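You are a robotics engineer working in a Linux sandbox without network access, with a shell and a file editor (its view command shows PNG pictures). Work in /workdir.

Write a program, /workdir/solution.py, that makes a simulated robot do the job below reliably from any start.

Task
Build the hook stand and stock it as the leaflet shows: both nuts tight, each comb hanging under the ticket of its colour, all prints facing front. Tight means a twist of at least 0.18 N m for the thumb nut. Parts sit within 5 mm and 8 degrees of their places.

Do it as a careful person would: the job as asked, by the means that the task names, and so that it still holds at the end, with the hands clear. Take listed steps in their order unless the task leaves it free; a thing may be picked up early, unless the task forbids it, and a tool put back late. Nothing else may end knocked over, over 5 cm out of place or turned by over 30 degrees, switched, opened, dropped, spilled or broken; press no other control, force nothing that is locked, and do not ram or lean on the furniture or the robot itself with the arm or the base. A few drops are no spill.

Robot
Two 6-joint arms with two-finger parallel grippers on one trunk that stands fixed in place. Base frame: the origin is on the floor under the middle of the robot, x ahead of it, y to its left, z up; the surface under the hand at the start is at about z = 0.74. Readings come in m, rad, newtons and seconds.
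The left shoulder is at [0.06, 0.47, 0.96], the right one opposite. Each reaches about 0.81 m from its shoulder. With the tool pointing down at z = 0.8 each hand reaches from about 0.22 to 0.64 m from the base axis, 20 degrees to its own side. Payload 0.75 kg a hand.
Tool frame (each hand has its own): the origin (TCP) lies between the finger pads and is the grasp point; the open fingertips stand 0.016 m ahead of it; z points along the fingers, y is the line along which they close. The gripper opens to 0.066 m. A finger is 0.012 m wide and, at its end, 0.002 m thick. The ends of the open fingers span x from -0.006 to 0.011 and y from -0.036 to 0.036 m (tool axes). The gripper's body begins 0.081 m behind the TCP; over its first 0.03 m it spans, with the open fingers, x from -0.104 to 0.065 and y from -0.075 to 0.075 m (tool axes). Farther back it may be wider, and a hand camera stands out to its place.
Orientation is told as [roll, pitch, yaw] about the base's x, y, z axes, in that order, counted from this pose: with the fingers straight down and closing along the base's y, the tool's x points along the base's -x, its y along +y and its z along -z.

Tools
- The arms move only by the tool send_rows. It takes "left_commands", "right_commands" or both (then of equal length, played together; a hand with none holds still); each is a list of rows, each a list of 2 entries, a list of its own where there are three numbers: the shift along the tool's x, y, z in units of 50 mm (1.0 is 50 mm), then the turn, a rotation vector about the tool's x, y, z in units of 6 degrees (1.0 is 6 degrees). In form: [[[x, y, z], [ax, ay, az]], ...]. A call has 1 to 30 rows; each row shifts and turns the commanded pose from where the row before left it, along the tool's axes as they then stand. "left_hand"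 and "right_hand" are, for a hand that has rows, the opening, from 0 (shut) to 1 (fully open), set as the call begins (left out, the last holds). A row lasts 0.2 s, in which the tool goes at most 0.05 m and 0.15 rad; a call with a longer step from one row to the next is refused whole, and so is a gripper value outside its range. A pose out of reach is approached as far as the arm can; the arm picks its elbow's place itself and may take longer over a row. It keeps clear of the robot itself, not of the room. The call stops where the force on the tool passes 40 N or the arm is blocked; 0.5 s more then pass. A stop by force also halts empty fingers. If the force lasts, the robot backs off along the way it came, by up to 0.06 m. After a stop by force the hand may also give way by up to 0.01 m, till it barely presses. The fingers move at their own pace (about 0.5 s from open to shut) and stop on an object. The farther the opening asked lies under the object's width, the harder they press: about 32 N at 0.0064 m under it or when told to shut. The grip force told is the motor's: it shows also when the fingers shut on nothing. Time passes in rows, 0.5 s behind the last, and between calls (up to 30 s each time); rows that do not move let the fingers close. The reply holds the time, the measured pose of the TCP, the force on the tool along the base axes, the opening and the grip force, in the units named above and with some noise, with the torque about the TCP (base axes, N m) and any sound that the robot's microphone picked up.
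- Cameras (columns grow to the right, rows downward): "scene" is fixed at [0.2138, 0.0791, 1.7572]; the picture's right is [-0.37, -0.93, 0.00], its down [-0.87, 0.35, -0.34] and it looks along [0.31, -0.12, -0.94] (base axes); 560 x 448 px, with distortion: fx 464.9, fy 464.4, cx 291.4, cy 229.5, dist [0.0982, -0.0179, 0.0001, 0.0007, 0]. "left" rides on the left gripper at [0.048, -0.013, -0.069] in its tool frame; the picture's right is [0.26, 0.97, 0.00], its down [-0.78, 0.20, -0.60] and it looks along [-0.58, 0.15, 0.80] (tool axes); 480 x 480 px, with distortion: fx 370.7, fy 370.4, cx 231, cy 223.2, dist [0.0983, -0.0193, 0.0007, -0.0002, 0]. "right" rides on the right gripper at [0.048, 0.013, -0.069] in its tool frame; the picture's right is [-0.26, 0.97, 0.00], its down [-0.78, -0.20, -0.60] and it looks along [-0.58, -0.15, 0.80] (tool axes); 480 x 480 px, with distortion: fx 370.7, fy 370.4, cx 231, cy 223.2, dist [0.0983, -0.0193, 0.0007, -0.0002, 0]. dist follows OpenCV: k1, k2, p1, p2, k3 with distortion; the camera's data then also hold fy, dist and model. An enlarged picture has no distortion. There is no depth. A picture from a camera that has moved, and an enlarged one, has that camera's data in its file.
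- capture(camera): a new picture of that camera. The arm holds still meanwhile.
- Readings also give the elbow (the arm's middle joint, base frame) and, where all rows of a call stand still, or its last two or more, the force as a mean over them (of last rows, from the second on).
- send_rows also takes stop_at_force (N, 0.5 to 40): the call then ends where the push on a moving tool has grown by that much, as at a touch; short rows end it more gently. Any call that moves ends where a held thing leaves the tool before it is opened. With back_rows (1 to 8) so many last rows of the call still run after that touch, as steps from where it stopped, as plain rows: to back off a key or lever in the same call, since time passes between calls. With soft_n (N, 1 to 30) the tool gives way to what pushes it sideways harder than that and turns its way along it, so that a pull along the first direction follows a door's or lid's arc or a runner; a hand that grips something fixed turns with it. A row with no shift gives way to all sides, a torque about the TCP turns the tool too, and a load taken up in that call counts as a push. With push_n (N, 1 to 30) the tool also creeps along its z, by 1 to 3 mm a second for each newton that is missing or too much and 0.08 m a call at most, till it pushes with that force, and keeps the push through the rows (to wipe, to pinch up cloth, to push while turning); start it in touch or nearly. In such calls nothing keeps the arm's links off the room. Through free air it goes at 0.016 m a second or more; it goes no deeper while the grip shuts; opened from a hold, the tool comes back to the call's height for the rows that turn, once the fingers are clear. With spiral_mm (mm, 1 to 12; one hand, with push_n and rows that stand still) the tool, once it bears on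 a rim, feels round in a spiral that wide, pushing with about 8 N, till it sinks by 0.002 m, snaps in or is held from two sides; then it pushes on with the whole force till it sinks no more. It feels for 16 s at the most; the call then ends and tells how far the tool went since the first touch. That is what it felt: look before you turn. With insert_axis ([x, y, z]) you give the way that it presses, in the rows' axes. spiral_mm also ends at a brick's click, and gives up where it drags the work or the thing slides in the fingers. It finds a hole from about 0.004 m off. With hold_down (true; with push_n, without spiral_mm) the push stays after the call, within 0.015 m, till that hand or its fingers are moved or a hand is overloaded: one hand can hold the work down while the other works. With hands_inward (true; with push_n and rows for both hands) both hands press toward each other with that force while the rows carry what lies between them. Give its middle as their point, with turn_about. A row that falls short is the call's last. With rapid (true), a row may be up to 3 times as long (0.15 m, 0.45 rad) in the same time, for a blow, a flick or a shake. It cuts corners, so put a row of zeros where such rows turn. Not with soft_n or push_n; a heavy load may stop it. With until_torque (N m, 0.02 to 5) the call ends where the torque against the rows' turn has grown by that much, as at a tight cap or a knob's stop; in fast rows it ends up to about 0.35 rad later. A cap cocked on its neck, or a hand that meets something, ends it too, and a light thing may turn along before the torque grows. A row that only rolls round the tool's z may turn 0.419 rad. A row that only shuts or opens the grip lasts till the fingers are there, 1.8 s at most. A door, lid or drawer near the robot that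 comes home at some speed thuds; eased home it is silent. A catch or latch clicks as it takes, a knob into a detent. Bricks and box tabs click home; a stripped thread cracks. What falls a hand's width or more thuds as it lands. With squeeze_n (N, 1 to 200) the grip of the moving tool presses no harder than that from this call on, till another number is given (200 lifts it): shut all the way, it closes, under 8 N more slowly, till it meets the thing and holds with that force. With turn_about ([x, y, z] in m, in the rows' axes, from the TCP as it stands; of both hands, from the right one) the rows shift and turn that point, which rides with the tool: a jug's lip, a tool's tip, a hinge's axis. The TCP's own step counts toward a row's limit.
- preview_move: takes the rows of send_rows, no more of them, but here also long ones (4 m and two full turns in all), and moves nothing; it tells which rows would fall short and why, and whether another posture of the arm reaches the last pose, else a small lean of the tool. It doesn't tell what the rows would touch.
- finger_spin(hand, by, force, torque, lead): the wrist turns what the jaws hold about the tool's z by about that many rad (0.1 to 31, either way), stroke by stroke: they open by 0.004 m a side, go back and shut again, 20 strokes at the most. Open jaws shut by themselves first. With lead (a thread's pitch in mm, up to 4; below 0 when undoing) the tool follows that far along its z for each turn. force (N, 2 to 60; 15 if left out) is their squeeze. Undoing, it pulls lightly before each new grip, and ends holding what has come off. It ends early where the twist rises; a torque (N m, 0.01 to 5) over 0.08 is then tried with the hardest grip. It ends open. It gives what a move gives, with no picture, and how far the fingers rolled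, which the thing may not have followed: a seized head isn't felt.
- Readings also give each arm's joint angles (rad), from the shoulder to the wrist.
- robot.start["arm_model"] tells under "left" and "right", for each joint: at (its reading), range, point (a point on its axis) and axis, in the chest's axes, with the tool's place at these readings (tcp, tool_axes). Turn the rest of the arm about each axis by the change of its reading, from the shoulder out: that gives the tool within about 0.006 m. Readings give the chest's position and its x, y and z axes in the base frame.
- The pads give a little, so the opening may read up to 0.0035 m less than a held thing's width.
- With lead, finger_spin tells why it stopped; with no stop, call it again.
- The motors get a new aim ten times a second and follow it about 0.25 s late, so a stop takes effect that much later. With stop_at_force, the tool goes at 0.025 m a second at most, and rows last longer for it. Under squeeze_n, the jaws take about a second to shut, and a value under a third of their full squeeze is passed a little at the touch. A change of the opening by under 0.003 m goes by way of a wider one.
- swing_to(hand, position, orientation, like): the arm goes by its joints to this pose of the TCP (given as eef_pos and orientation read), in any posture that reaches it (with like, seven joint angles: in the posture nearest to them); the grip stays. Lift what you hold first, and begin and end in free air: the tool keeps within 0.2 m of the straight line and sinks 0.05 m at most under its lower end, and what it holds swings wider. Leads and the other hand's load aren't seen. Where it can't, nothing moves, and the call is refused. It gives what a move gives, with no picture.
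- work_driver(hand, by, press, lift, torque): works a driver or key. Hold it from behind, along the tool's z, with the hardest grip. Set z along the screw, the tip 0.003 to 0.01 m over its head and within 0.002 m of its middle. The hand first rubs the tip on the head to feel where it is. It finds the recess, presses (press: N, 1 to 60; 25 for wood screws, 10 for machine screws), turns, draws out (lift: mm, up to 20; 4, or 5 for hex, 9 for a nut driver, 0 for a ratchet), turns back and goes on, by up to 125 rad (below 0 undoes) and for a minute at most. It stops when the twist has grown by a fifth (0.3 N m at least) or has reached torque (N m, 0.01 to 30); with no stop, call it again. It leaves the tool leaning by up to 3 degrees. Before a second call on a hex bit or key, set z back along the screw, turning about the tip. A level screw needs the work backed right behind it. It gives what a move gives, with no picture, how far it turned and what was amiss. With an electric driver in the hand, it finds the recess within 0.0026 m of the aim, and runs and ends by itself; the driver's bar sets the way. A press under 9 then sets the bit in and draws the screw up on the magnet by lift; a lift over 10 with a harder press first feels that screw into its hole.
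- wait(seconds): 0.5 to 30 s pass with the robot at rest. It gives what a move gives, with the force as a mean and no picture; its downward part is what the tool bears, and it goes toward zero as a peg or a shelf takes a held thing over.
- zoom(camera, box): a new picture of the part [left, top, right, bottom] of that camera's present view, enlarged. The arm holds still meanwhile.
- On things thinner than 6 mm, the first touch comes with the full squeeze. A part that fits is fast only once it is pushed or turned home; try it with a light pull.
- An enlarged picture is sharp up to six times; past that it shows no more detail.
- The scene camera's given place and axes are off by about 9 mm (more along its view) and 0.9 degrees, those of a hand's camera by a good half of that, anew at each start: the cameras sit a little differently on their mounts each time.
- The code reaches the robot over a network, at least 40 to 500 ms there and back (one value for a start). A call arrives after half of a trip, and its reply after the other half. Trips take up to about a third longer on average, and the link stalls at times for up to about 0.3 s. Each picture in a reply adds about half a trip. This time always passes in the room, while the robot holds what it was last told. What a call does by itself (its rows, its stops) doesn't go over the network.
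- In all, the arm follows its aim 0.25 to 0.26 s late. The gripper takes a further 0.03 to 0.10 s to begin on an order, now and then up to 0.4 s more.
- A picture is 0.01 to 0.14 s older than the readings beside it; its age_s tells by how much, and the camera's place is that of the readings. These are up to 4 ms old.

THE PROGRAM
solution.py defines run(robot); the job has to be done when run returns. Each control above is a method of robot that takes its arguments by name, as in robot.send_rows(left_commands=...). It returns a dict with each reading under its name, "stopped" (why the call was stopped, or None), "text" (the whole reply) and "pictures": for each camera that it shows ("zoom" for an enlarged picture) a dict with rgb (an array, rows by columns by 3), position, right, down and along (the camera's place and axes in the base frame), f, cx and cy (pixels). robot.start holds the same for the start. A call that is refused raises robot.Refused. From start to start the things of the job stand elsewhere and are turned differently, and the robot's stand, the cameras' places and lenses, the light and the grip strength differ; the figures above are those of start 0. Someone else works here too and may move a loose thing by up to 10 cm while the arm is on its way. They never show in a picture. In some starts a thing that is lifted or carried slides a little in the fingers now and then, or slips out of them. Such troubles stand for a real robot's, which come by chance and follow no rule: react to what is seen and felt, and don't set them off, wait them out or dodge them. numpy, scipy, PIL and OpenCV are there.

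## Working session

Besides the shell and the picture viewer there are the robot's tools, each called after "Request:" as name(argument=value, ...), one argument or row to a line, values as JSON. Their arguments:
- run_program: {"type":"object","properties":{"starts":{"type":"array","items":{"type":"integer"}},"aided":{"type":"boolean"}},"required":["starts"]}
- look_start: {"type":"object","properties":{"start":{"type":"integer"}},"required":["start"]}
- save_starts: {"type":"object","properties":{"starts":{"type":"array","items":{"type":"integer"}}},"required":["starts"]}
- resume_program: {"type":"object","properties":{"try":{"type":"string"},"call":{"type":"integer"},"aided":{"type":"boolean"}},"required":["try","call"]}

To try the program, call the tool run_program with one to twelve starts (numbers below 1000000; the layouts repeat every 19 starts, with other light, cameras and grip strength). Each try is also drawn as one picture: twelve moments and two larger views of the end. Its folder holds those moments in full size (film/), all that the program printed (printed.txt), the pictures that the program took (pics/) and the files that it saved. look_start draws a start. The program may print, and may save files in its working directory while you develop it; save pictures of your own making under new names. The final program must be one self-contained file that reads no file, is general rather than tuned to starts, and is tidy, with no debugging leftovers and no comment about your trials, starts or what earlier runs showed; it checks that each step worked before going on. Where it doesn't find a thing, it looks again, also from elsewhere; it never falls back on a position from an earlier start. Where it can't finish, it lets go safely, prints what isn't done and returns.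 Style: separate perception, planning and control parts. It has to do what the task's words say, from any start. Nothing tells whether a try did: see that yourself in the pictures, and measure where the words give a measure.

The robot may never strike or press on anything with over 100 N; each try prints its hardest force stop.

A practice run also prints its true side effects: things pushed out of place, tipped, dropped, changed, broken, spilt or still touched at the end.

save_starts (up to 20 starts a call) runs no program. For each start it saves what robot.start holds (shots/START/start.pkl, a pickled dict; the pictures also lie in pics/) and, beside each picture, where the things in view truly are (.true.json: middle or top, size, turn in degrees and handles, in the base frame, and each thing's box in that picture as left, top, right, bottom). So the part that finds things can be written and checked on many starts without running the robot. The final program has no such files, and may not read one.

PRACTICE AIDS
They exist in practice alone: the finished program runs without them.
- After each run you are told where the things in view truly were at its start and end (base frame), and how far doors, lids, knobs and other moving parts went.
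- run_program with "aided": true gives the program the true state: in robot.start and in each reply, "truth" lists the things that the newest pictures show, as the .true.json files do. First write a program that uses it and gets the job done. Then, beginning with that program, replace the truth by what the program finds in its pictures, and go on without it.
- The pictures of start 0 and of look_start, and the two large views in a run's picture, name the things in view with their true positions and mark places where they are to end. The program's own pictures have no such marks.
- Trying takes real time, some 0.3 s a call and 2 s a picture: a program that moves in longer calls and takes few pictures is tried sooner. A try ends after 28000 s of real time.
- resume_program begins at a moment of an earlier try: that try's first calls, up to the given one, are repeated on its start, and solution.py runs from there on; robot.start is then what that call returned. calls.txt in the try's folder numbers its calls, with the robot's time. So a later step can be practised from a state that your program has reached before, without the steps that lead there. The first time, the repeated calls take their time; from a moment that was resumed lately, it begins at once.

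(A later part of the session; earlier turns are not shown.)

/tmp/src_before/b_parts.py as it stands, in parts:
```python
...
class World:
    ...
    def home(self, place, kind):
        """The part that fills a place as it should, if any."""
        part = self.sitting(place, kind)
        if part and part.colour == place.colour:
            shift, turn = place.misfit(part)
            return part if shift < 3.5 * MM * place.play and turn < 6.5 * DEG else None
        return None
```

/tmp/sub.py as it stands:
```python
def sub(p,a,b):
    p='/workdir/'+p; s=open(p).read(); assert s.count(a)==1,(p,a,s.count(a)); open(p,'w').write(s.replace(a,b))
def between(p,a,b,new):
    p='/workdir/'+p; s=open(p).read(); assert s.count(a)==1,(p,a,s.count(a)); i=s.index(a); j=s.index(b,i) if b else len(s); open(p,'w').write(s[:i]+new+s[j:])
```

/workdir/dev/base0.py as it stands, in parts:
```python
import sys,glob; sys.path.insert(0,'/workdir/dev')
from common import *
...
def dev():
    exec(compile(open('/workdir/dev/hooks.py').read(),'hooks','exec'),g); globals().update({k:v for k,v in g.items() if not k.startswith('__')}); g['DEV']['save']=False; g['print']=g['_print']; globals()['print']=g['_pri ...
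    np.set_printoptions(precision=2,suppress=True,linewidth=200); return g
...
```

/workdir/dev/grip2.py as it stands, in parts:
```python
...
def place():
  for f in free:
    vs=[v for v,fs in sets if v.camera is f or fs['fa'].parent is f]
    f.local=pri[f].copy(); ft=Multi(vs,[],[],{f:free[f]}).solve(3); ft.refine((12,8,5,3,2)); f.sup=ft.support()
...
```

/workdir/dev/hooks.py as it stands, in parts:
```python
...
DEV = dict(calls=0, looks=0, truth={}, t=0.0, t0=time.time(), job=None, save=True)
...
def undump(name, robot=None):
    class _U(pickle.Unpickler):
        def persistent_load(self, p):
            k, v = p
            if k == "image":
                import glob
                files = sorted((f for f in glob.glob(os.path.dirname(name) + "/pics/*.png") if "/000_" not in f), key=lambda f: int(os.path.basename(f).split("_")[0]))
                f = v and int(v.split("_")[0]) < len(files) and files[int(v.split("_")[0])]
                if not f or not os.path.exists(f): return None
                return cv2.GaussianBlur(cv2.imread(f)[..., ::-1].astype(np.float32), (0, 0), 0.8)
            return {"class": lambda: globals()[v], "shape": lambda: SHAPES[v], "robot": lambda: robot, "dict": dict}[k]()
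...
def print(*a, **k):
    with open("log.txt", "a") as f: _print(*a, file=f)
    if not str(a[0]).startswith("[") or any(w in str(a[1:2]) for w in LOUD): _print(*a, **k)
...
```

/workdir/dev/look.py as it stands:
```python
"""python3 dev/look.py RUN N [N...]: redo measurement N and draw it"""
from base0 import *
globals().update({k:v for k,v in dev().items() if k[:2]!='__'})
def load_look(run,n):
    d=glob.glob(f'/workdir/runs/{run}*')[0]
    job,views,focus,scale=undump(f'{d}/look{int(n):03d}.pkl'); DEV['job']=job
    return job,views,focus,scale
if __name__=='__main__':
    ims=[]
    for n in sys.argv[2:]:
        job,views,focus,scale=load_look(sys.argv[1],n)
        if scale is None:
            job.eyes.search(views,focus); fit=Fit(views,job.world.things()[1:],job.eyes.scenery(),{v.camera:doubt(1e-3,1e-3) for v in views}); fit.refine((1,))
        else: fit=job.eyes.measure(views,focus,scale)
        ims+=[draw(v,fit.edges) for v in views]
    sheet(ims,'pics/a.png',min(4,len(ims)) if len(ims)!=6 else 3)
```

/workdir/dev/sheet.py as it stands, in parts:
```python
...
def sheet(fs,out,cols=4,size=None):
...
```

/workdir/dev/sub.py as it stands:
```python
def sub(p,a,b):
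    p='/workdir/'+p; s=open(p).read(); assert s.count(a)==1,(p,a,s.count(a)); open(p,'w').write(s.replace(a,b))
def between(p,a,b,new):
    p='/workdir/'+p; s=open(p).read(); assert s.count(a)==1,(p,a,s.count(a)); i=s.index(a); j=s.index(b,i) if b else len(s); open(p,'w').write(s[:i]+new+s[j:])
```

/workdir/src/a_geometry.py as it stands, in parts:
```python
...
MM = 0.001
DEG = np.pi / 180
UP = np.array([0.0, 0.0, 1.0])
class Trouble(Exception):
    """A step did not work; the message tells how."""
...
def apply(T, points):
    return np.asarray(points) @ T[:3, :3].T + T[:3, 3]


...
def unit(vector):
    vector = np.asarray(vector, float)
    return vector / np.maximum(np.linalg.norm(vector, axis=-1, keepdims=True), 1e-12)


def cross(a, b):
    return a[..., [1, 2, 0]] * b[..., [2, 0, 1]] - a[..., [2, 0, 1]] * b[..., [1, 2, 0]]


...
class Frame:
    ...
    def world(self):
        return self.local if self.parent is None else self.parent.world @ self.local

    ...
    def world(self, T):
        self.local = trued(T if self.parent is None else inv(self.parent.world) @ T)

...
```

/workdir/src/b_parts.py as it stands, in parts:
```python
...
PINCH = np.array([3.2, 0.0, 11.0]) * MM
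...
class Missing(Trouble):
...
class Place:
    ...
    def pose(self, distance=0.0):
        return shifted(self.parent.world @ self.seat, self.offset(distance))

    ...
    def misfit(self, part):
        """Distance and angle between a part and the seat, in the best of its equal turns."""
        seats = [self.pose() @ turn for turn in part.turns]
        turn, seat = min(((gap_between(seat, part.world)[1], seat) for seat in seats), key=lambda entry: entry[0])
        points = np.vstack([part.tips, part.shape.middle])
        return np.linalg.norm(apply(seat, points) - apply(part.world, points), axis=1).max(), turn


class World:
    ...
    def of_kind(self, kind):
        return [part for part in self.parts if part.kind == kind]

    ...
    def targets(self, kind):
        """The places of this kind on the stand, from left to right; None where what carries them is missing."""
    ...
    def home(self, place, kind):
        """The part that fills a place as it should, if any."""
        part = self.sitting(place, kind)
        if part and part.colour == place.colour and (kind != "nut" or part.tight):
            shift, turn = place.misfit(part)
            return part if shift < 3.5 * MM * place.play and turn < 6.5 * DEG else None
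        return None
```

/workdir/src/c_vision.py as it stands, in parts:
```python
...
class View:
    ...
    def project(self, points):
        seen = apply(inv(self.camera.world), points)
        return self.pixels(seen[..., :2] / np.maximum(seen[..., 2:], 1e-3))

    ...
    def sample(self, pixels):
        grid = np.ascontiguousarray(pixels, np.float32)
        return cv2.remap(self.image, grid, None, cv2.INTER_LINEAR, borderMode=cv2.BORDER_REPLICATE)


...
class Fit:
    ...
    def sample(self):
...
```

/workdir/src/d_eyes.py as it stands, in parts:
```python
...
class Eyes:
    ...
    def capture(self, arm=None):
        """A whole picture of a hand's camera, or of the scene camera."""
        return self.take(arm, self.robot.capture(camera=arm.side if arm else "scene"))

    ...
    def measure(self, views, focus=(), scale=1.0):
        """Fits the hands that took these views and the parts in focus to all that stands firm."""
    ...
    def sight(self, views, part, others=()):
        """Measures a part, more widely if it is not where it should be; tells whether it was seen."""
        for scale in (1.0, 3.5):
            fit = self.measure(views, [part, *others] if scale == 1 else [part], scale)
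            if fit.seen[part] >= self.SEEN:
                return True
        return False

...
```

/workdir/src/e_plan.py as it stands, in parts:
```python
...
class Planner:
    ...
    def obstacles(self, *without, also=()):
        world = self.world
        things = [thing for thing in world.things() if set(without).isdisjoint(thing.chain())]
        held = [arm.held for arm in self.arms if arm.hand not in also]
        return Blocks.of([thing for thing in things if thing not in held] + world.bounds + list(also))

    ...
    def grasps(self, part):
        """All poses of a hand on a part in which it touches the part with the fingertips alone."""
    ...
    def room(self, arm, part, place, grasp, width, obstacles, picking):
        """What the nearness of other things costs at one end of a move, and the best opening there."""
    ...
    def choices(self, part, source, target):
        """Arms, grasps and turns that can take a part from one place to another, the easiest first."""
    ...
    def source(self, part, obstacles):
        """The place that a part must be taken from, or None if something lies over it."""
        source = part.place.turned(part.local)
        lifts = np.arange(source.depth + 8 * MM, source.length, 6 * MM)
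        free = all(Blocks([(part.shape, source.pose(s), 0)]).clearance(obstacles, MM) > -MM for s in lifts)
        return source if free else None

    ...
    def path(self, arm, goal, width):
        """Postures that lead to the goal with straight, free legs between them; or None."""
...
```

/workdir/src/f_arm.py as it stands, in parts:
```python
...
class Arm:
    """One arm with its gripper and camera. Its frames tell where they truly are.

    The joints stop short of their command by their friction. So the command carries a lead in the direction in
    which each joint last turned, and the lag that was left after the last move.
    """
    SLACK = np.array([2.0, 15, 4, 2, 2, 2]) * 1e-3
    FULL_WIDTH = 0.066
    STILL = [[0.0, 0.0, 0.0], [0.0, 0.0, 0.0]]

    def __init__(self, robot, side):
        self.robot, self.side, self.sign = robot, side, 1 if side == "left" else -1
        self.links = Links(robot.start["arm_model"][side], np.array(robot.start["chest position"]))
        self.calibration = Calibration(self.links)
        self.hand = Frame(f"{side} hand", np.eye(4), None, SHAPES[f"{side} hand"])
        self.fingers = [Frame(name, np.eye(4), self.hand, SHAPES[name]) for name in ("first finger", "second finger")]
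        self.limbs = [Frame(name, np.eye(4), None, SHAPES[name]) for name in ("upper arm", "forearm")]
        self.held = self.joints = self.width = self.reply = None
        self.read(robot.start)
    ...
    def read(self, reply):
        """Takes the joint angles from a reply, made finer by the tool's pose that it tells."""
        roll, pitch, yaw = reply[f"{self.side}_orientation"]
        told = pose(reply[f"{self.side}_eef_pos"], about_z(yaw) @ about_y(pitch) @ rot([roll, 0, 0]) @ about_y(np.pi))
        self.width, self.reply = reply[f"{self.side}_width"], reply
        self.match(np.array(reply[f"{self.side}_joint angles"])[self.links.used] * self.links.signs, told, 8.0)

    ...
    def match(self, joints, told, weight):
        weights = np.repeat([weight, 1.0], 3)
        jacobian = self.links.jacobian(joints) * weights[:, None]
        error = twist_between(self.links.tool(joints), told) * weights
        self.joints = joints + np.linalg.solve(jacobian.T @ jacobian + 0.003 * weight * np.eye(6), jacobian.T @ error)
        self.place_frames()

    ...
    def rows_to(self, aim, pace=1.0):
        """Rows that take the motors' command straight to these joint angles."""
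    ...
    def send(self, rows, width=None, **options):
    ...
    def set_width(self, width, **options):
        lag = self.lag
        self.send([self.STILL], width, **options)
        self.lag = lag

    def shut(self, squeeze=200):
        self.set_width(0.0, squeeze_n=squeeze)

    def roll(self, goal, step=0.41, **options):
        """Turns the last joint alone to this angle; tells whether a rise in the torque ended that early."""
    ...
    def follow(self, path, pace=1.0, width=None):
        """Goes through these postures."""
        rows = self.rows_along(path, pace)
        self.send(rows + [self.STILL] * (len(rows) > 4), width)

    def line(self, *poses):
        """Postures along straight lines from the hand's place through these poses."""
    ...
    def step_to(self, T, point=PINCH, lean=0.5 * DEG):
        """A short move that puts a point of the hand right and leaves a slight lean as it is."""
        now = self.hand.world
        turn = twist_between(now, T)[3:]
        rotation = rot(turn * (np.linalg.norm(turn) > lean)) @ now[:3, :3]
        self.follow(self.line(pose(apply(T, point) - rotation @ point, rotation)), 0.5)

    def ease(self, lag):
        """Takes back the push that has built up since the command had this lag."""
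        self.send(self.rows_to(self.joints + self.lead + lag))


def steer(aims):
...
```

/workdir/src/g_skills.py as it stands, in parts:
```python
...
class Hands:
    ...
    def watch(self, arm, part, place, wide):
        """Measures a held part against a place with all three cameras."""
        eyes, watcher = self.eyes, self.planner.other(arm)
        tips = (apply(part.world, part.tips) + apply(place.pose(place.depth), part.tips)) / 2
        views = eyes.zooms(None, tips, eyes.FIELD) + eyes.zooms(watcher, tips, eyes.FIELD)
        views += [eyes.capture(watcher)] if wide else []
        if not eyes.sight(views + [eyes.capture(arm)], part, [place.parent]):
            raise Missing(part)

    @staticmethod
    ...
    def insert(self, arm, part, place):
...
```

```bash
cd /workdir && python3 - <<'E'
import sys; sys.path.insert(0,'dev')
from sub import *
sub('src/b_parts.py','''        if part and part.colour == place.colour and (kind != "nut" or part.tight):
            shift, turn = place.misfit(part)
            return part if shift < 3.5 * MM * place.play and turn < 6.5 * DEG else None
''','''        if part and part.colour == place.colour:
            shift, turn = place.misfit(part)
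            fits = part.tight if kind == "nut" else turn < 6.5 * DEG
            return part if fits and shift < 3.5 * MM * place.play else None
''')
sub('src/f_arm.py','''        self.follow(self.line(pose(apply(T, point) - rotation @ point, rotation)), 0.5)
''','''        lag = self.lag
        self.follow(self.line(pose(apply(T, point) - rotation @ point, rotation)), 0.5)
        miss = np.linalg.norm(apply(self.hand.world, point) - apply(T, point))
        self.misses = self.misses + [lag] if miss > 5 * MM else []
        if len(self.misses) > 1 or miss > 12 * MM:
            self.ease(self.misses[0])
            raise Trouble(f"something is in the way of the {self.side} hand")
''')
sub('src/f_arm.py','''        self.send(self.rows_to(self.joints + self.lead + lag))
''','''        self.send(self.rows_to(self.joints + self.lead + lag))
        self.misses = []
''')
sub('src/f_arm.py','''    STILL = [[0.0, 0.0, 0.0], [0.0, 0.0, 0.0]]
''','''    STILL = [[0.0, 0.0, 0.0], [0.0, 0.0, 0.0]]
    misses = []
''')
sub('src/g_skills.py','''        if not eyes.sight(views + [eyes.capture(arm)], part, [place.parent]):
            raise Missing(part)
''','''        if not eyes.sight(views + [eyes.capture(arm)], part, [place.parent]):
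            raise Missing(part)
''')
E
./mk.sh 022_start0:506 comb
```

```text
(no output)
```

Request:
resume_program(
  try="022_start0",
  call=506,
  aided=true,
)

```text
start 0: the program ran to its end; ended at 976 s after 121 calls; force stops 0; side effects: none; picture: runs/023_start0/film.png
truly, at the start (base frame, m): hook stand base middle [0.577, -0.004, 0.762], turned -97.0 degrees; upright middle [0.655, 0.245, 0.829], turned -90.0 degrees; upright middle [0.655, 0.305, 0.829], turned -90.0 degrees; dotted back panel middle [0.52, 0.38, 0.812], turned 0.0 degrees; hook bar middle [0.438, -0.027, 0.751], turned -88.0 degrees; display hook middle [0.434, -0.233, 0.779], turned -90.0 degrees; green comb middle [0.647, -0.335, 0.801], turned -90.0 degrees; green ticket middle [0.465, 0.24, 0.766], turned -90.0 degrees; display hook middle [0.434, -0.285, 0.779], turned -90.0 degrees; pink comb middle [0.567, -0.255, 0.801], turned -90.0 degrees; pink ticket middle [0.545, 0.24, 0.766], turned -90.0 degrees; display hook middle [0.434, -0.337, 0.779], turned -90.0 degrees; orange comb middle [0.647, -0.255, 0.801], turned -90.0 degrees; orange ticket middle [0.465, 0.31, 0.766], turned -90.0 degrees; display hook middle [0.434, -0.389, 0.779], turned -90.0 degrees; purple comb middle [0.567, -0.335, 0.801], turned -90.0 degrees
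truly, at the end (base frame, m): hook stand base middle [0.386, 0.004, 0.762], turned -90.0 degrees; upright middle [0.429, -0.146, 0.837], turned 179.0 degrees; upright middle [0.428, 0.155, 0.837], turned 179.0 degrees; dotted back panel middle [0.431, 0.004, 0.82], turned -90.0 degrees; hook bar middle [0.429, 0.006, 0.9], turned -90.0 degrees; display hook middle [0.434, -0.233, 0.779], turned -90.0 degrees; green comb middle [0.647, -0.335, 0.801], turned -90.0 degrees; green ticket middle [0.465, 0.24, 0.766], turned -90.0 degrees; display hook middle [0.434, -0.285, 0.779], turned -90.0 degrees; pink comb middle [0.567, -0.255, 0.801], turned -90.0 degrees; pink ticket middle [0.545, 0.24, 0.766], turned -90.0 degrees; display hook middle [0.434, -0.336, 0.779], turned -90.0 degrees; orange comb middle [0.647, -0.255, 0.801], turned -90.0 degrees; orange ticket middle [0.465, 0.31, 0.766], turned -90.0 degrees; display hook middle [0.434, -0.389, 0.779], turned -90.0 degrees; purple comb middle [0.567, -0.335, 0.801], turned -90.0 degrees
FAILED Trouble('the fingers did not close on the hook as they should') ['run:2547', 'advance:2343', 'carry:2243', 'pick:2084', 'grip:2046']
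```

```bash
cd /workdir && grep -v "width 45\|width 0.0\|path \| roll" runs/023_start0/log.txt | cut -c1-230 | tail -90
```

```text
[506 743s 153r]  route nut 4.92 4.5s
[506 743s 153r] CARRY nut right cost 4.92 width 28 open [45.5 45.5] from [ 515.9 -366.9  746.1  -89.     0. ] to [ 332.6 -143.9  754.  -134.6    0. ] depth 0 z [ 1.7  0.  -9.8] [ 1.2 -1.2 -9.8] xz -0.2 strain 0.00 0.00
[509 751s 160r]  look1 x1.0 000_right:0.67/377 001_zoom:0.74/632 | nut:0.69/50 | right hand [ 0.  -0.1  0.7 -0.   0.   0.1]; nut [ 0.5 -0.1 -0.   0.   0.   0.4] 0.7s
[511 755s 162r]    step err [ 0.   0.2 -0.7] 0.4d lag [ -4.5 -13.1  -0.5 -21.   -8.2   7. ] F [-9.9 -1.9  2.2] 
[512 756s 163r]    step err [-0.   1.1  0.5] 0.3d lag [ -6.8 -11.8  -1.  -20.3  -7.1   5.3] F [-10.   -1.7   2.8] 
[514 756s 165r]  look2 x1.0 002_right:0.72/303 003_zoom:0.76/641 | nut:0.57/60 | right hand [-0.4  0.4  0.1 -0.1  0.1 -0. ]; nut [-0.1  0.1 -0.   0.   0.   0.7] 0.4s
[515 758s 166r]    step err [ 1.9 -0.1  1.8] 0.6d lag [ -7.6  -8.5  -0.7 -12.1  -2.2  -1.2] F [-6.2 -1.4  4. ] 
[516 759s 167r]    step err [-0.8 -0.4 -1. ] 0.3d lag [ -6.4 -10.9   0.3 -15.4  -5.8   3.1] F [-8.9 -1.8  3.6] 
[517 760s 167r]    step err [-0.9 -0.3  0.3] 0.4d lag [ -6.1  -8.7  -2.5 -16.1  -7.1   4. ] F [-10.1  -2.1   3.9] 
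[524 770s 179r]  look3 x1.0 004_right:0.77/552 005_zoom:0.69/250 | nut:0.85/74 | right hand [-0.1 -1.   0.7 -0.   0.3  0. ]; nut [-0.5 -0.1 -0.2  0.1  2.3  1. ]; base [ 0.   0.  -0.1  0.1  0.1  0.1] 0.7s
[525 772s 180r]    step err [ 0.   0.3 -0.1] 0.6d lag [-2.7 -9.7  9.9 -9.6 -8.5  2.3] F [-5.2 -8.5  3.9] s 12.0 off [ 0.   0.3 -0.1]
[526 773s 181r]    step err [ 1.1  0.1 -0.4] 0.3d lag [ -2.5 -13.8  15.2  -6.  -12.4  -1.8] F [-5.6 -9.2  2.1] s 5.5 off [1.1 0.2 0. ]
[527 774s 182r]    step err [0.5 2.2 1.8] 0.5d lag [ -5.8 -11.7  18.6  -2.4 -12.4  -2.2] F [ 0.  -1.3  2.4] s 4.3 off [0.8 2.3 0. ]
[528 775s 183r]    step err [ 0.2 -0.6 -0.2] 0.4d lag [ -3.8 -10.9  16.5  -4.3 -10.    0.7] F [1.3 3.3 2.5] s 1.0 off [ 0.2 -0.6  0. ]
[529 776s 185r]    step err [ 0.3 -0.   2.9] 0.4d lag [ -4.   -5.7  18.9  -4.3 -19.1   2.2] F [ -6.6 -11.8   8. ] s 1.0 off [ 0.4 -0.2 -0.1]
[534 780s 192r]  look4 x1.0 006_zoom:0.69/250 007_right:0.84/774 | nut:0.82/55 | right hand [ 0.4  0.3  0.2  0.  -0.2 -0. ]; nut [1.  0.6 0.  0.  0.  0. ]; base [-0.1  0.2 -0.1  0.1  0.1  0.1] 0.8s
[534 780s 192r]  done; misfit [1.5 0.1]
[534 780s 192r] CHECKPOINT 534 nut
[534 780s 192r]  route nut 0.64 0.1s
[534 780s 192r] CARRY nut right cost 0.64 width 28 open [45.5 45.5] from [ 334.  -143.3  754.1 -134.5    0. ] to [ 426.5 -148.5  908.9    1.2    0.4] depth 11 z [ -0.   0. -10.] [  0.1  -0.  -10. ] xz 0.0 strain 0.00 0.00
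[537 783s 196r]  look5 x1.0 008_right:0.84/758 009_zoom:0.68/324 | nut:0.72/49 | right hand [-0.2 -0.5 -0.2 -0.   0.   0.1]; nut [-0.3 -0.4  0.   0.   0.  -0. ]; base [ 0.3 -0.1  0.1  0.  -0.1 -0. ] 0.9s
[539 787s 198r]    step err [-0.5 -0.7 -0.2] 0.6d lag [-2.5 -5.9  9.6  0.4 -6.  -4.5] F [2.3 1.  4.9] 
[540 788s 199r]    step err [-1.7 -1.6 -1.8] 0.4d lag [-2.7 -8.   5.7 -0.6 -7.5 -2.2] F [-6.3 -7.8  3. ] 
[542 788s 201r]  look6 x1.0 010_right:0.83/492 011_zoom:0.69/329 | nut:0.67/73 | right hand [-0.2  0.1  0.   0.1  0.1  0. ]; nut [ 0.1  0.1 -0.   0.   0.   0.5]; base [-0.1 -0.1 -0.1  0.1  0.1  0.1] 0.6s
[543 790s 202r]    step err [-0.4  0.2 -1.3] 0.4d lag [ -2.8 -12.7   8.9  -3.4 -10.2  -6.2] F [-4.  -5.6  3.9] 
[544 791s 203r]    step err [0.3 0.4 1.1] 0.1d lag [-3.5 -8.4  5.8 -1.5 -5.5 -3.1] F [-1.1 -1.2  3.3] 
[545 792s 204r]    step err [1.2 1.1 1.1] 0.3d lag [-2.6 -8.4 10.6 -2.5 -7.3 -1.6] F [0.5 1.1 3.6] 
[546 793s 204r]    step err [1.5 0.6 0.6] 0.4d lag [-1.8 -9.8 15.9  0.2 -9.3 -2.6] F [ 6.8  7.6 -4.2] 
[550 804s 216r]   lookout [-195.7   -0.    52.6] 0.7s
[556 810s 229r]  look7 x1.0 012_zoom:0.65/494 013_zoom:0.53/440 014_left:0.66/665 015_right:0.70/739 | nut:0.63/124 upright:0.71/185 | left hand [-0.7  0.1  0.9 -0.  -0.   0.2]; right hand [ 0.5  0.1 -1.   0.2  0.2 -0. ]; nut [ 0.
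[556 810s 229r]   watch: s 25.8 off [ 1.   1.5 -0.1] turn 2.3 spread [ 2.7  1.6  1.9  5.   6.1 10.1]
[557 815s 232r]    step err [ 0.8  0.3 -2.2] 0.3d lag [ -1.2 -25.6  22.   -4.2 -11.3  -7.2] F [12.6 11.6  1.2] s 21.8 off [0.8 0.3 0. ]
[558 816s 233r]    step err [-0.8 -0.7 -0.1] 0.4d lag [ -0.3 -21.5  14.7  -6.3  -7.9  -5.8] F [12.2 11.   2.3] s 19.5 off [-0.6 -0.6 -0.1]
[559 817s 234r]    step err [ 0.2 -0.3  0.3] 0.4d lag [  0.1 -18.2  10.3  -6.   -3.3   0.7] F [4.9 3.2 3.9] s 16.8 off [-0.  -0.4  0.1]
[560 818s 234r]    step err [-1.2 -1.   1.3] 0.3d lag [  0.  -16.7  12.5  -5.8 -13.3  -0.6] F [-4.3 -3.   1.6] s 15.8 off [-1.2 -1.1  0.1]
[563 818s 239r]  look8 x1.0 016_zoom:0.61/453 017_zoom:0.56/481 018_right:0.69/732 | nut:0.65/118 upright:0.59/117 | left hand [ 0.3 -0.5  0.3 -0.   0.1  0.1]; right hand [-0.2  0.   0.  -0.   0.   0. ]; nut [ 0.5  0.3 -0.6 -0.4  
[563 818s 239r]   watch: s 14.8 off [-0.9 -2.3  0.1] turn 1.1 spread [ 2.7  1.7  1.8  5.5  6.  10.5]
[564 822s 241r]    step err [ 1.4  1.2 -0. ] 0.3d lag [ -2.1 -23.8  24.3  -1.  -18.3  -0.8] F [ 9.6  7.7 -0.1] s 13.8 off [ 1.4  1.2 -0. ]
[565 823s 242r]    step err [ 0.4  0.5 -1.9] 0.3d lag [ -2.6 -29.   26.5  -0.1 -17.2  -5.4] F [13.5 10.3  0.8] s 10.8 off [0.4 0.5 0.1]
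[566 824s 243r]    step err [-0.3  0.3 -0.9] 0.3d lag [ -3.  -27.7  21.2  -1.  -11.1  -4.5] F [6.7 5.  5.1] s 6.8 off [-0.2  0.4  0.1]
[567 825s 244r]    step err [-1.1  0.5 -0.9] 0.1d lag [ -5.  -26.   15.2  -1.9  -6.2  -6.1] F [6.  4.6 0.7] s 3.0 off [-1.3  0.9 -0. ]
[568 826s 246r]    step err [ 0.1 -0.1  2.5] 0.1d lag [ -5.2 -22.9  18.7  -0.6 -11.2  -6.7] F [6.5 4.8 7.2] s 2.5 off [-1.2  0.8 -0. ]
[569 827s 247r]    step err [0.8 0.1 3. ] 0.4d lag [ -4.3 -18.3  21.1  -0.7 -11.8  -6.9] F [ 9.   8.1 12.6] s 2.5 off [-0.3  1.   0. ]
[570 828s 248r]    step err [0.4 0.7 2.8] 0.3d lag [ -5.  -15.1  25.5  -0.6 -14.2  -7.7] F [ 9.4  6.6 14. ] s 2.3 off [0.2 1.8 0.1]
[593 898s 323r]    step err [-0.  -1.7  5.7] 0.9d lag [-1.8 -8.2 -2.5 -2.9  3.1  1.8] F [-11.1 -10.6  -2.4] 
[594 899s 323r]    step err [0.9 0.1 2.8] 1.0d lag [-2.2 -7.5  5.8  0.2 -4.   2.1] F [1.4 0.4 3.5] 
[599 913s 339r]    step err [ 0.8 -1.1 -0.3] 1.0d lag [ -2.1 -24.5  16.9  -2.5 -12.2   6.3] F [ 9.5  8.1 -1.9] 
[604 927s 356r]    step err [1.3 1.7 0.3] 1.1d lag [ -1.7 -14.3   9.5  -2.7  -2.8   7.3] F [-10.8  -9.1  -2.4] 
[605 928s 357r]    step err [ 0.5  0.9 -1.9] 0.8d lag [ -3.  -24.1  19.6  -1.3  -9.3   5.9] F [12.3 11.3  1.9] 
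[615 942s 376r]  look9 x1.0 019_zoom:0.61/534 020_right:0.67/720 | nut:0.69/84 | right hand [-0.   0.2  0.7 -0.1 -0.1 -0. ]; nut [ 0.5 -0.1 -1.2 -0.7 -0.1 20.6]; base [-0.   0.  -0.1  0.  -0.   0. ] 1.4s
[615 942s 376r]  done; misfit [ 1.3 20.6]
[615 942s 376r] CHECKPOINT 615 nut
[615 942s 383r]  route hook 5.1 7.3s
[615 942s 391r]  route hook 5.03 8.0s
[615 942s 391r]  route hook 3.9 0.3s
[615 942s 391r]  route hook 3.9 0.2s
[615 942s 391r] CARRY hook right cost 3.90 width 11 open [28.6 28.6] from [ 469.7 -340.   786.1    0.4    0. ] to [425.9 103.  908.3   0.7   0.7] depth 12 z [-0.1  7.7 -6.4] [-0.2  7.6 -6.4] xz -0.8 strain 0.00 0.55
[617 963s 403r]  look10 x1.0 021_right:0.83/760 | hook:0.88/117 | right hand [-0.6  0.3  0.7  0.   0.1  0.1]; hook [-0.3  0.   0.3  0.   0.   0. ]; base [ 0.5  1.6  0.1 -0.   0.1 -0.3] 0.7s
[619 967s 405r]    step err [1.  0.2 0.7] 0.2d lag [ -4.3  -7.4  10.8  -2.1 -16.1  -1.9] F [ 3.  -0.6  4.3] 
[620 968s 405r]    step err [ 0.3  0.3 -0.2] 0.3d lag [ -4.6  -9.8  13.2  -3.  -17.9  -0.9] F [ 3.6 -1.5  3. ] 
[621 968s 407r]  look11 x1.0 022_right:0.81/692 | hook:0.84/118 | right hand [ 0.3  0.4 -0.2  0.1  0.  -0. ]; hook [ 0.1 -0.  -0.1  0.   0.2 -0. ]; base [ 0.   0.6  0.  -0.   0.1 -0.3] 0.8s
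[622 970s 408r]    step err [ 0.1 -0.8 -0.5] 0.1d lag [ -2.9 -11.1  14.1  -1.5 -18.2  -1.2] F [ 2.  -1.   3.1] 
[623 971s 409r]    step err [ 0.1 -0.8 -0.3] 0.2d lag [ -0.8 -13.1  16.3   0.3 -21.2  -1.9] F [ 2.5 -0.9  2.9] 
[624 972s 409r]    step err [0.1 0.9 0.5] 0.3d lag [ -3.  -12.6  17.9   0.9 -22.1  -3.8] F [ 3.  -0.8  3.9] 
[626 974s 411r]   width 28.6 -> 28.4 force 0.1
```

```bash
cd /workdir && grep " roll\|width" runs/023_start0/log.txt | cut -c1-150 | tail -48 | grep -v "2.70 -> -2\|2.69 -> -2\|width 45"; rm -f pics/a.png; python3 dev/look.py 023_start0 10 11 7
```

```text
[506 743s 153r] CARRY nut right cost 4.92 width 28 open [45.5 45.5] from [ 515.9 -366.9  746.1  -89.     0. ] to [ 332.6 -143.9  754.  -134.6    0. ] 
[518 761s 168r]   width 0.0 -> 27.3 force 31.8
[534 780s 192r] CARRY nut right cost 0.64 width 28 open [45.5 45.5] from [ 334.  -143.3  754.1 -134.5    0. ] to [ 426.5 -148.5  908.9    1.2    0.4] 
[547 794s 205r]   width 0.0 -> 27.2 force 32.4
[574 840s 264r]   roll -0.92 -> 2.69 of 2.70 {'until_torque': 0.15} False 0.06
[577 847s 269r]   width 0.0 -> 27.5 force 9.8
[578 854s 277r]   roll -2.70 -> 2.70 of 2.70 {'until_torque': 0.1} False 0.01
[581 861s 283r]   width 0.0 -> 27.5 force 9.8
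[582 866s 290r]   roll -2.70 -> 2.70 of 2.70 {'until_torque': 0.1} False 0.0
[585 874s 297r]   width 0.0 -> 26.9 force 9.6
[586 880s 305r]   roll -2.70 -> 2.69 of 2.70 {'until_torque': 0.1} False 0.02
[589 887s 311r]   width 0.0 -> 26.4 force 9.2
[590 892s 318r]   roll -2.70 -> 2.69 of 2.70 {'until_torque': 0.1} False 0.04
[595 902s 326r]   width 0.0 -> 26.6 force 9.8
[596 907s 334r]   roll -2.69 -> 2.69 of 2.70 {'until_torque': 0.1} False 0.05
[600 915s 342r]   width 0.0 -> 26.4 force 9.4
[601 921s 351r]   roll -2.71 -> 2.69 of 2.70 {'until_torque': 0.1} False 0.04
[606 930s 359r]   width 0.0 -> 27.4 force 9.6
[607 932s 363r]   roll -2.70 -> -0.99 of 2.70 {'until_torque': 0.1} True -0.09
[609 935s 365r]   roll -1.00 -> -1.00 of -0.99 {} False -0.01
[610 936s 366r]   width 0.0 -> 25.5 force 31.8
[611 939s 370r]   roll -1.00 -> -0.79 of 0.11 {'until_torque': 0.28} True -0.11
[615 942s 391r] CARRY hook right cost 3.90 width 11 open [28.6 28.6] from [ 469.7 -340.   786.1    0.4    0. ] to [425.9 103.  908.3   0.7   0.7] dept
[625 973s 410r]   width 0.0 -> 25.6 force 31.6
[626 974s 411r]   width 28.6 -> 28.4 force 0.1
[0 0s 1r]  look1 x1.0 021_right:0.04/754 | hook:0.15/117 |  1.1s
[0 0s 2r]  look2 x1.0 022_right:0.08/698 | hook:0.15/116 |  1.1s
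[0 0s 5r]  look3 x1.0 012_zoom:0.12/508 013_zoom:0.05/473 014_left:0.10/645 015_right:0.07/748 | nut:0.17/120 upright:0.21/191 |  2.4s
```

View /workdir/pics/a.png

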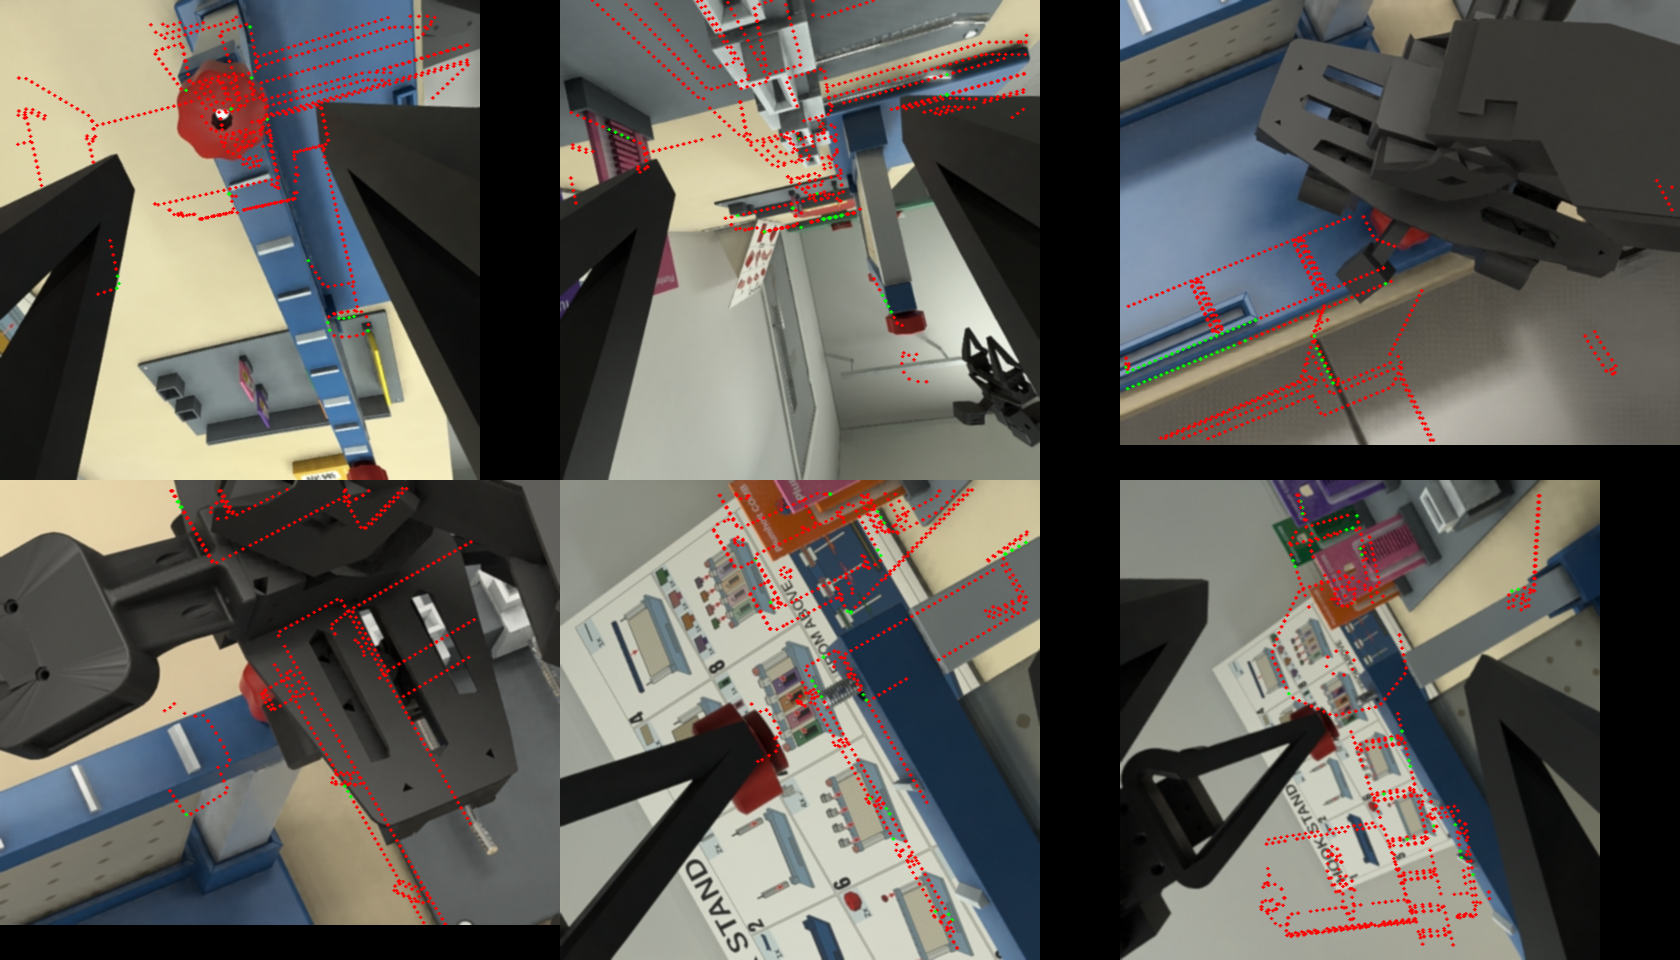

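```bash
cd /workdir && ls runs/023_start0/pics | grep png | head -5; ls runs/022_start0/pics | grep png | head -4;  ls runs/021_start0/pics | grep png | head -4; python3 - <<'E'
import sys; sys.path.insert(0,'dev')
from sub import *
sub('dev/hooks.py','''                f = v and int(v.split("_")[0]) < len(files) and files[int(v.split("_")[0])]
''','''                first = min(int(m.split("_")[0]) for m in [os.path.basename(f) for f in files]) if files else 0
                calls = open(os.path.dirname(name) + "/calls.txt").read().splitlines() if os.path.exists(os.path.dirname(name) + "/calls.txt") else []
                import re
                log = open(os.path.dirname(name) + "/log.txt").read(); c0 = int(re.match(r"\\[(\\d+)", log).group(1))
                if c0 > 10 and any(l.split()[0] == str(c0) and l.split()[-1] in ("zoom", "capture") for l in calls): files = files[1:]
                f = v and int(v.split("_")[0]) < len(files) and files[int(v.split("_")[0])]
''')
E
rm -f pics/a.png; python3 dev/look.py 023_start0 7 8 11
```

```text
556_left.png
558_right.png
559_zoom.png
564_right.png
565_zoom.png
467_zoom.png
470_left.png
471_zoom.png
475_left.png
511_zoom.png
512_left.png
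518_zoom.png
519_left.png
[0 0s 2r]  look1 x1.0 012_zoom:0.65/494 013_zoom:0.53/440 014_left:0.66/665 015_right:0.70/739 | nut:0.63/124 upright:0.71/185 | left hand [-0.72  0.07  0.92 -0.02 -0.03  0.22]; right hand [ 0.46  0.13 -1.01  0.15  0.17 -0.03]; nut [ 0.32 -0.36 -0.16  0.6   1.73  0.86]; upright [ 0.11 -0.02  0.84  0.12  0.34 -0.29]; base [-0.09  0.2  -0.1  -0.04 -0.11 -0.01] 2.4s
[0 0s 4r]  look2 x1.0 016_zoom:0.61/453 017_zoom:0.56/481 018_right:0.69/732 | nut:0.65/118 upright:0.59/117 | left hand [ 0.34 -0.49  0.31 -0.05  0.05  0.06]; right hand [-0.16  0.01  0.03 -0.01  0.04  0.01]; nut [ 0.48  0.25 -0.6  -0.41  0.6  -0.5 ]; upright [ 0.3  -0.14  1.59  0.05 -0.1   0.26]; base [ 0.06 -0.05 -0.05 -0.04 -0.07 -0.05] 1.7s
[0 0s 5r]  look3 x1.0 022_right:0.81/692 | hook:0.84/118 | right hand [ 0.3   0.4  -0.24  0.07  0.05 -0.01]; hook [ 0.1  -0.05 -0.13  0.02  0.2  -0.03]; base [ 0.05  0.59  0.04 -0.01  0.07 -0.3 ] 0.8s
```

View /workdir/pics/a.png

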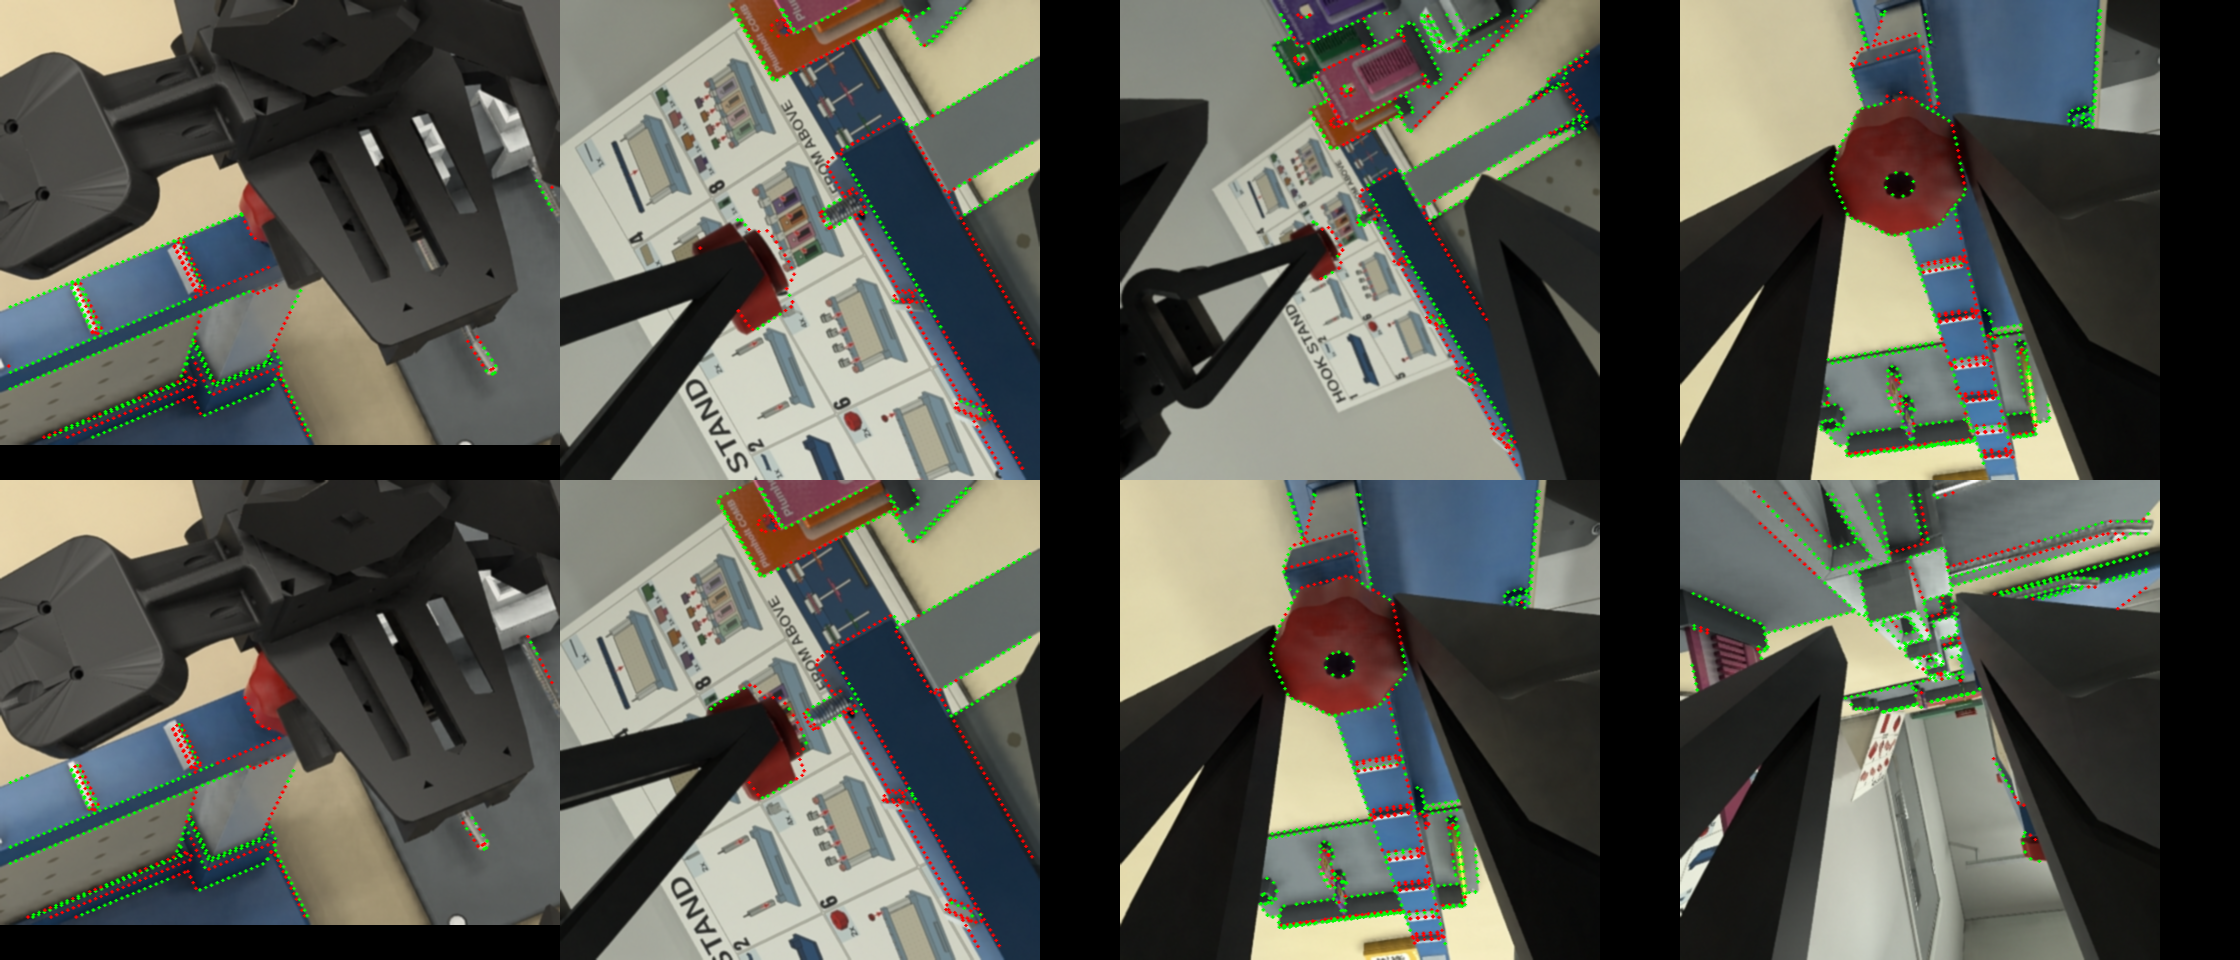

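```bash
cd /workdir && rm -f pics/a.png && cat > /tmp/n3.py <<'E'
import sys; sys.path.insert(0,'/workdir/dev')
from look import *
G=dev.__globals__['g']; G['say']=lambda *a:None
ims=[]
for n,k in ((7,1),(8,1)):
    job,views,focus,scale=load_look('023_start0',n); up=focus[1]; z0=up.local[2,3]
    up.local[2,3]=0.014
    old=job.eyes.doubt_of
    def dd(part,scale=1.):
        d=old(part,scale)
        if part.place and part.place.depth: d.sizes[2]=1e-5
        return d
    job.eyes.doubt_of=dd
    fit=job.eyes.measure(views,focus,1.); v=views[k]; nut=focus[0]
    # rectified picture in the plane through the stud's axis
    for T,zs in ((up.world,(128,178)),(nut.world,(-10,40))):
        side=unit(np.cross(UP,T[:3,3]-v.camera.world[:3,3])); S=14
        u,z=np.meshgrid(np.arange(-22,22,1/S),np.arange(zs[1],zs[0],-1/S))
        P=T[:3,3]+(u[...,None]*side+z[...,None]*T[:3,2])*MM
        im=np.uint8(255*(v.sample(v.project(P)).clip(0,255)/255)**.6)[...,::-1].copy()
        for zz in range(zs[0]+2-zs[0]%2,zs[1],2):
            y=int((zs[1]-zz)*S); cv2.line(im,(22*S-3,y),(22*S+3,y),(0,255,255)); cv2.putText(im,str(zz),(0,y+4),0,.4,(0,255,255))
        ims.append(im); print(np.degrees(np.arcsin(unit(v.camera.world[:3,3]-T[:3,3]-T[:3,2]*np.mean(zs)*MM)[2])))
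sheet(ims,'pics/a.png',4)
job=undump('/workdir/runs/023_start0/state0615.pkl'); DEV['job']=job; w,pl=job.world,job.planner
for hi in (0,3):
  part=w.of_kind('hook')[hi]; obs=pl.obstacles(part); src=pl.source(part,obs); tg=w.targets('hook')[0]; gr=pl.grasps(part); seen=0
  for cost,arm,i,place in pl.choices(part,src,tg)[:14]:
    print(hi,round(cost,2),arm.side,(apply(gr.poses[i],PINCH)*1e3).round(),gr.poses[i][:3,2].round(2),gr.poses[i][2,0].round(1),np.round(pl.room(arm,part,src,gr.poses[i],gr.widths[i],obs,True),2),np.round(pl.room(arm,part,place,gr.poses[i],gr.widths[i],obs,False),2))
E
python3 /tmp/n3.py
```

```text
16.016849546990233
3.5997761674110427
15.910989309895037
6.423374992004366
0 1.07 right [ 0.  0. -3.] [ 0.    0.87 -0.5 ] 0.9 [inf  0.] [inf  0.]
0 1.11 right [ 0.  0. -3.] [ 0.    0.87 -0.5 ] -0.9 [inf  0.] [inf  0.]
0 1.23 right [ 0. -8. -4.] [ 0.    0.87 -0.5 ] 0.9 [inf  0.] [inf  0.]
0 1.26 right [ 0. -8. -4.] [ 0.    0.87 -0.5 ] -0.9 [inf  0.] [inf  0.]
0 1.45 right [ 0.  8. -4.] [ 0.    0.87 -0.5 ] 0.9 [inf  0.] [inf  0.]
0 1.47 right [ 0. -8. -4.] [ 0.    0.77 -0.64] 0.8 [inf  0.] [inf  0.]
0 1.49 right [ 0.  0. -3.] [ 0.    0.77 -0.64] 0.8 [inf  0.] [inf  0.]
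0 1.51 right [ 0.  8. -4.] [ 0.    0.87 -0.5 ] -0.9 [inf  0.] [inf  0.]
0 1.52 right [ 0.  0. 10.] [ 0.    0.87 -0.5 ] 0.9 [inf  0.] [inf  0.]
0 1.57 right [ 0.  0. 10.] [ 0.    0.87 -0.5 ] -0.9 [inf  0.] [inf  0.]
0 1.57 right [ 0. -8. -4.] [ 0.    0.77 -0.64] -0.8 [inf  0.] [inf  0.]
0 1.59 right [ 0.  0. -3.] [ 0.    0.94 -0.34] 0.9 [inf  0.] [inf  0.]
0 1.6 right [ 0.  0. -3.] [ 0.    0.94 -0.34] -0.9 [inf  0.] [inf  0.]
0 1.62 right [ 0.  0. -3.] [ 0.    0.77 -0.64] -0.8 [inf  0.] [inf  0.]
3 1.07 right [ 0.  0. -3.] [ 0.    0.87 -0.5 ] 0.9 [inf  0.] [inf  0.]
3 1.1 right [ 0.  0. -3.] [ 0.    0.87 -0.5 ] -0.9 [inf  0.] [inf  0.]
3 1.23 right [ 0. -8. -4.] [ 0.    0.87 -0.5 ] 0.9 [inf  0.] [inf  0.]
3 1.25 right [ 0. -8. -4.] [ 0.    0.87 -0.5 ] -0.9 [inf  0.] [inf  0.]
3 1.44 right [ 0.  8. -4.] [ 0.    0.87 -0.5 ] 0.9 [inf  0.] [inf  0.]
3 1.47 right [ 0. -8. -4.] [ 0.    0.77 -0.64] 0.8 [inf  0.] [inf  0.]
3 1.49 right [ 0.  0. -3.] [ 0.    0.77 -0.64] 0.8 [inf  0.] [inf  0.]
3 1.49 right [ 0.  8. -4.] [ 0.    0.87 -0.5 ] -0.9 [inf  0.] [inf  0.]
3 1.52 right [ 0.  0. 10.] [ 0.    0.87 -0.5 ] 0.9 [inf  0.] [inf  0.]
3 1.56 right [ 0.  0. 10.] [ 0.    0.87 -0.5 ] -0.9 [inf  0.] [inf  0.]
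3 1.56 right [ 0.  0. -3.] [ 0.    0.94 -0.34] -0.9 [inf  0.] [inf  0.]
3 1.57 right [ 0. -8. -4.] [ 0.    0.77 -0.64] -0.8 [inf  0.] [inf  0.]
3 1.61 right [ 0.  0. -3.] [ 0.    0.94 -0.34] 0.9 [inf  0.] [inf  0.]
3 1.62 right [ 0.  0. -3.] [ 0.    0.77 -0.64] -0.8 [0.41 0.04] [inf  0.]
```

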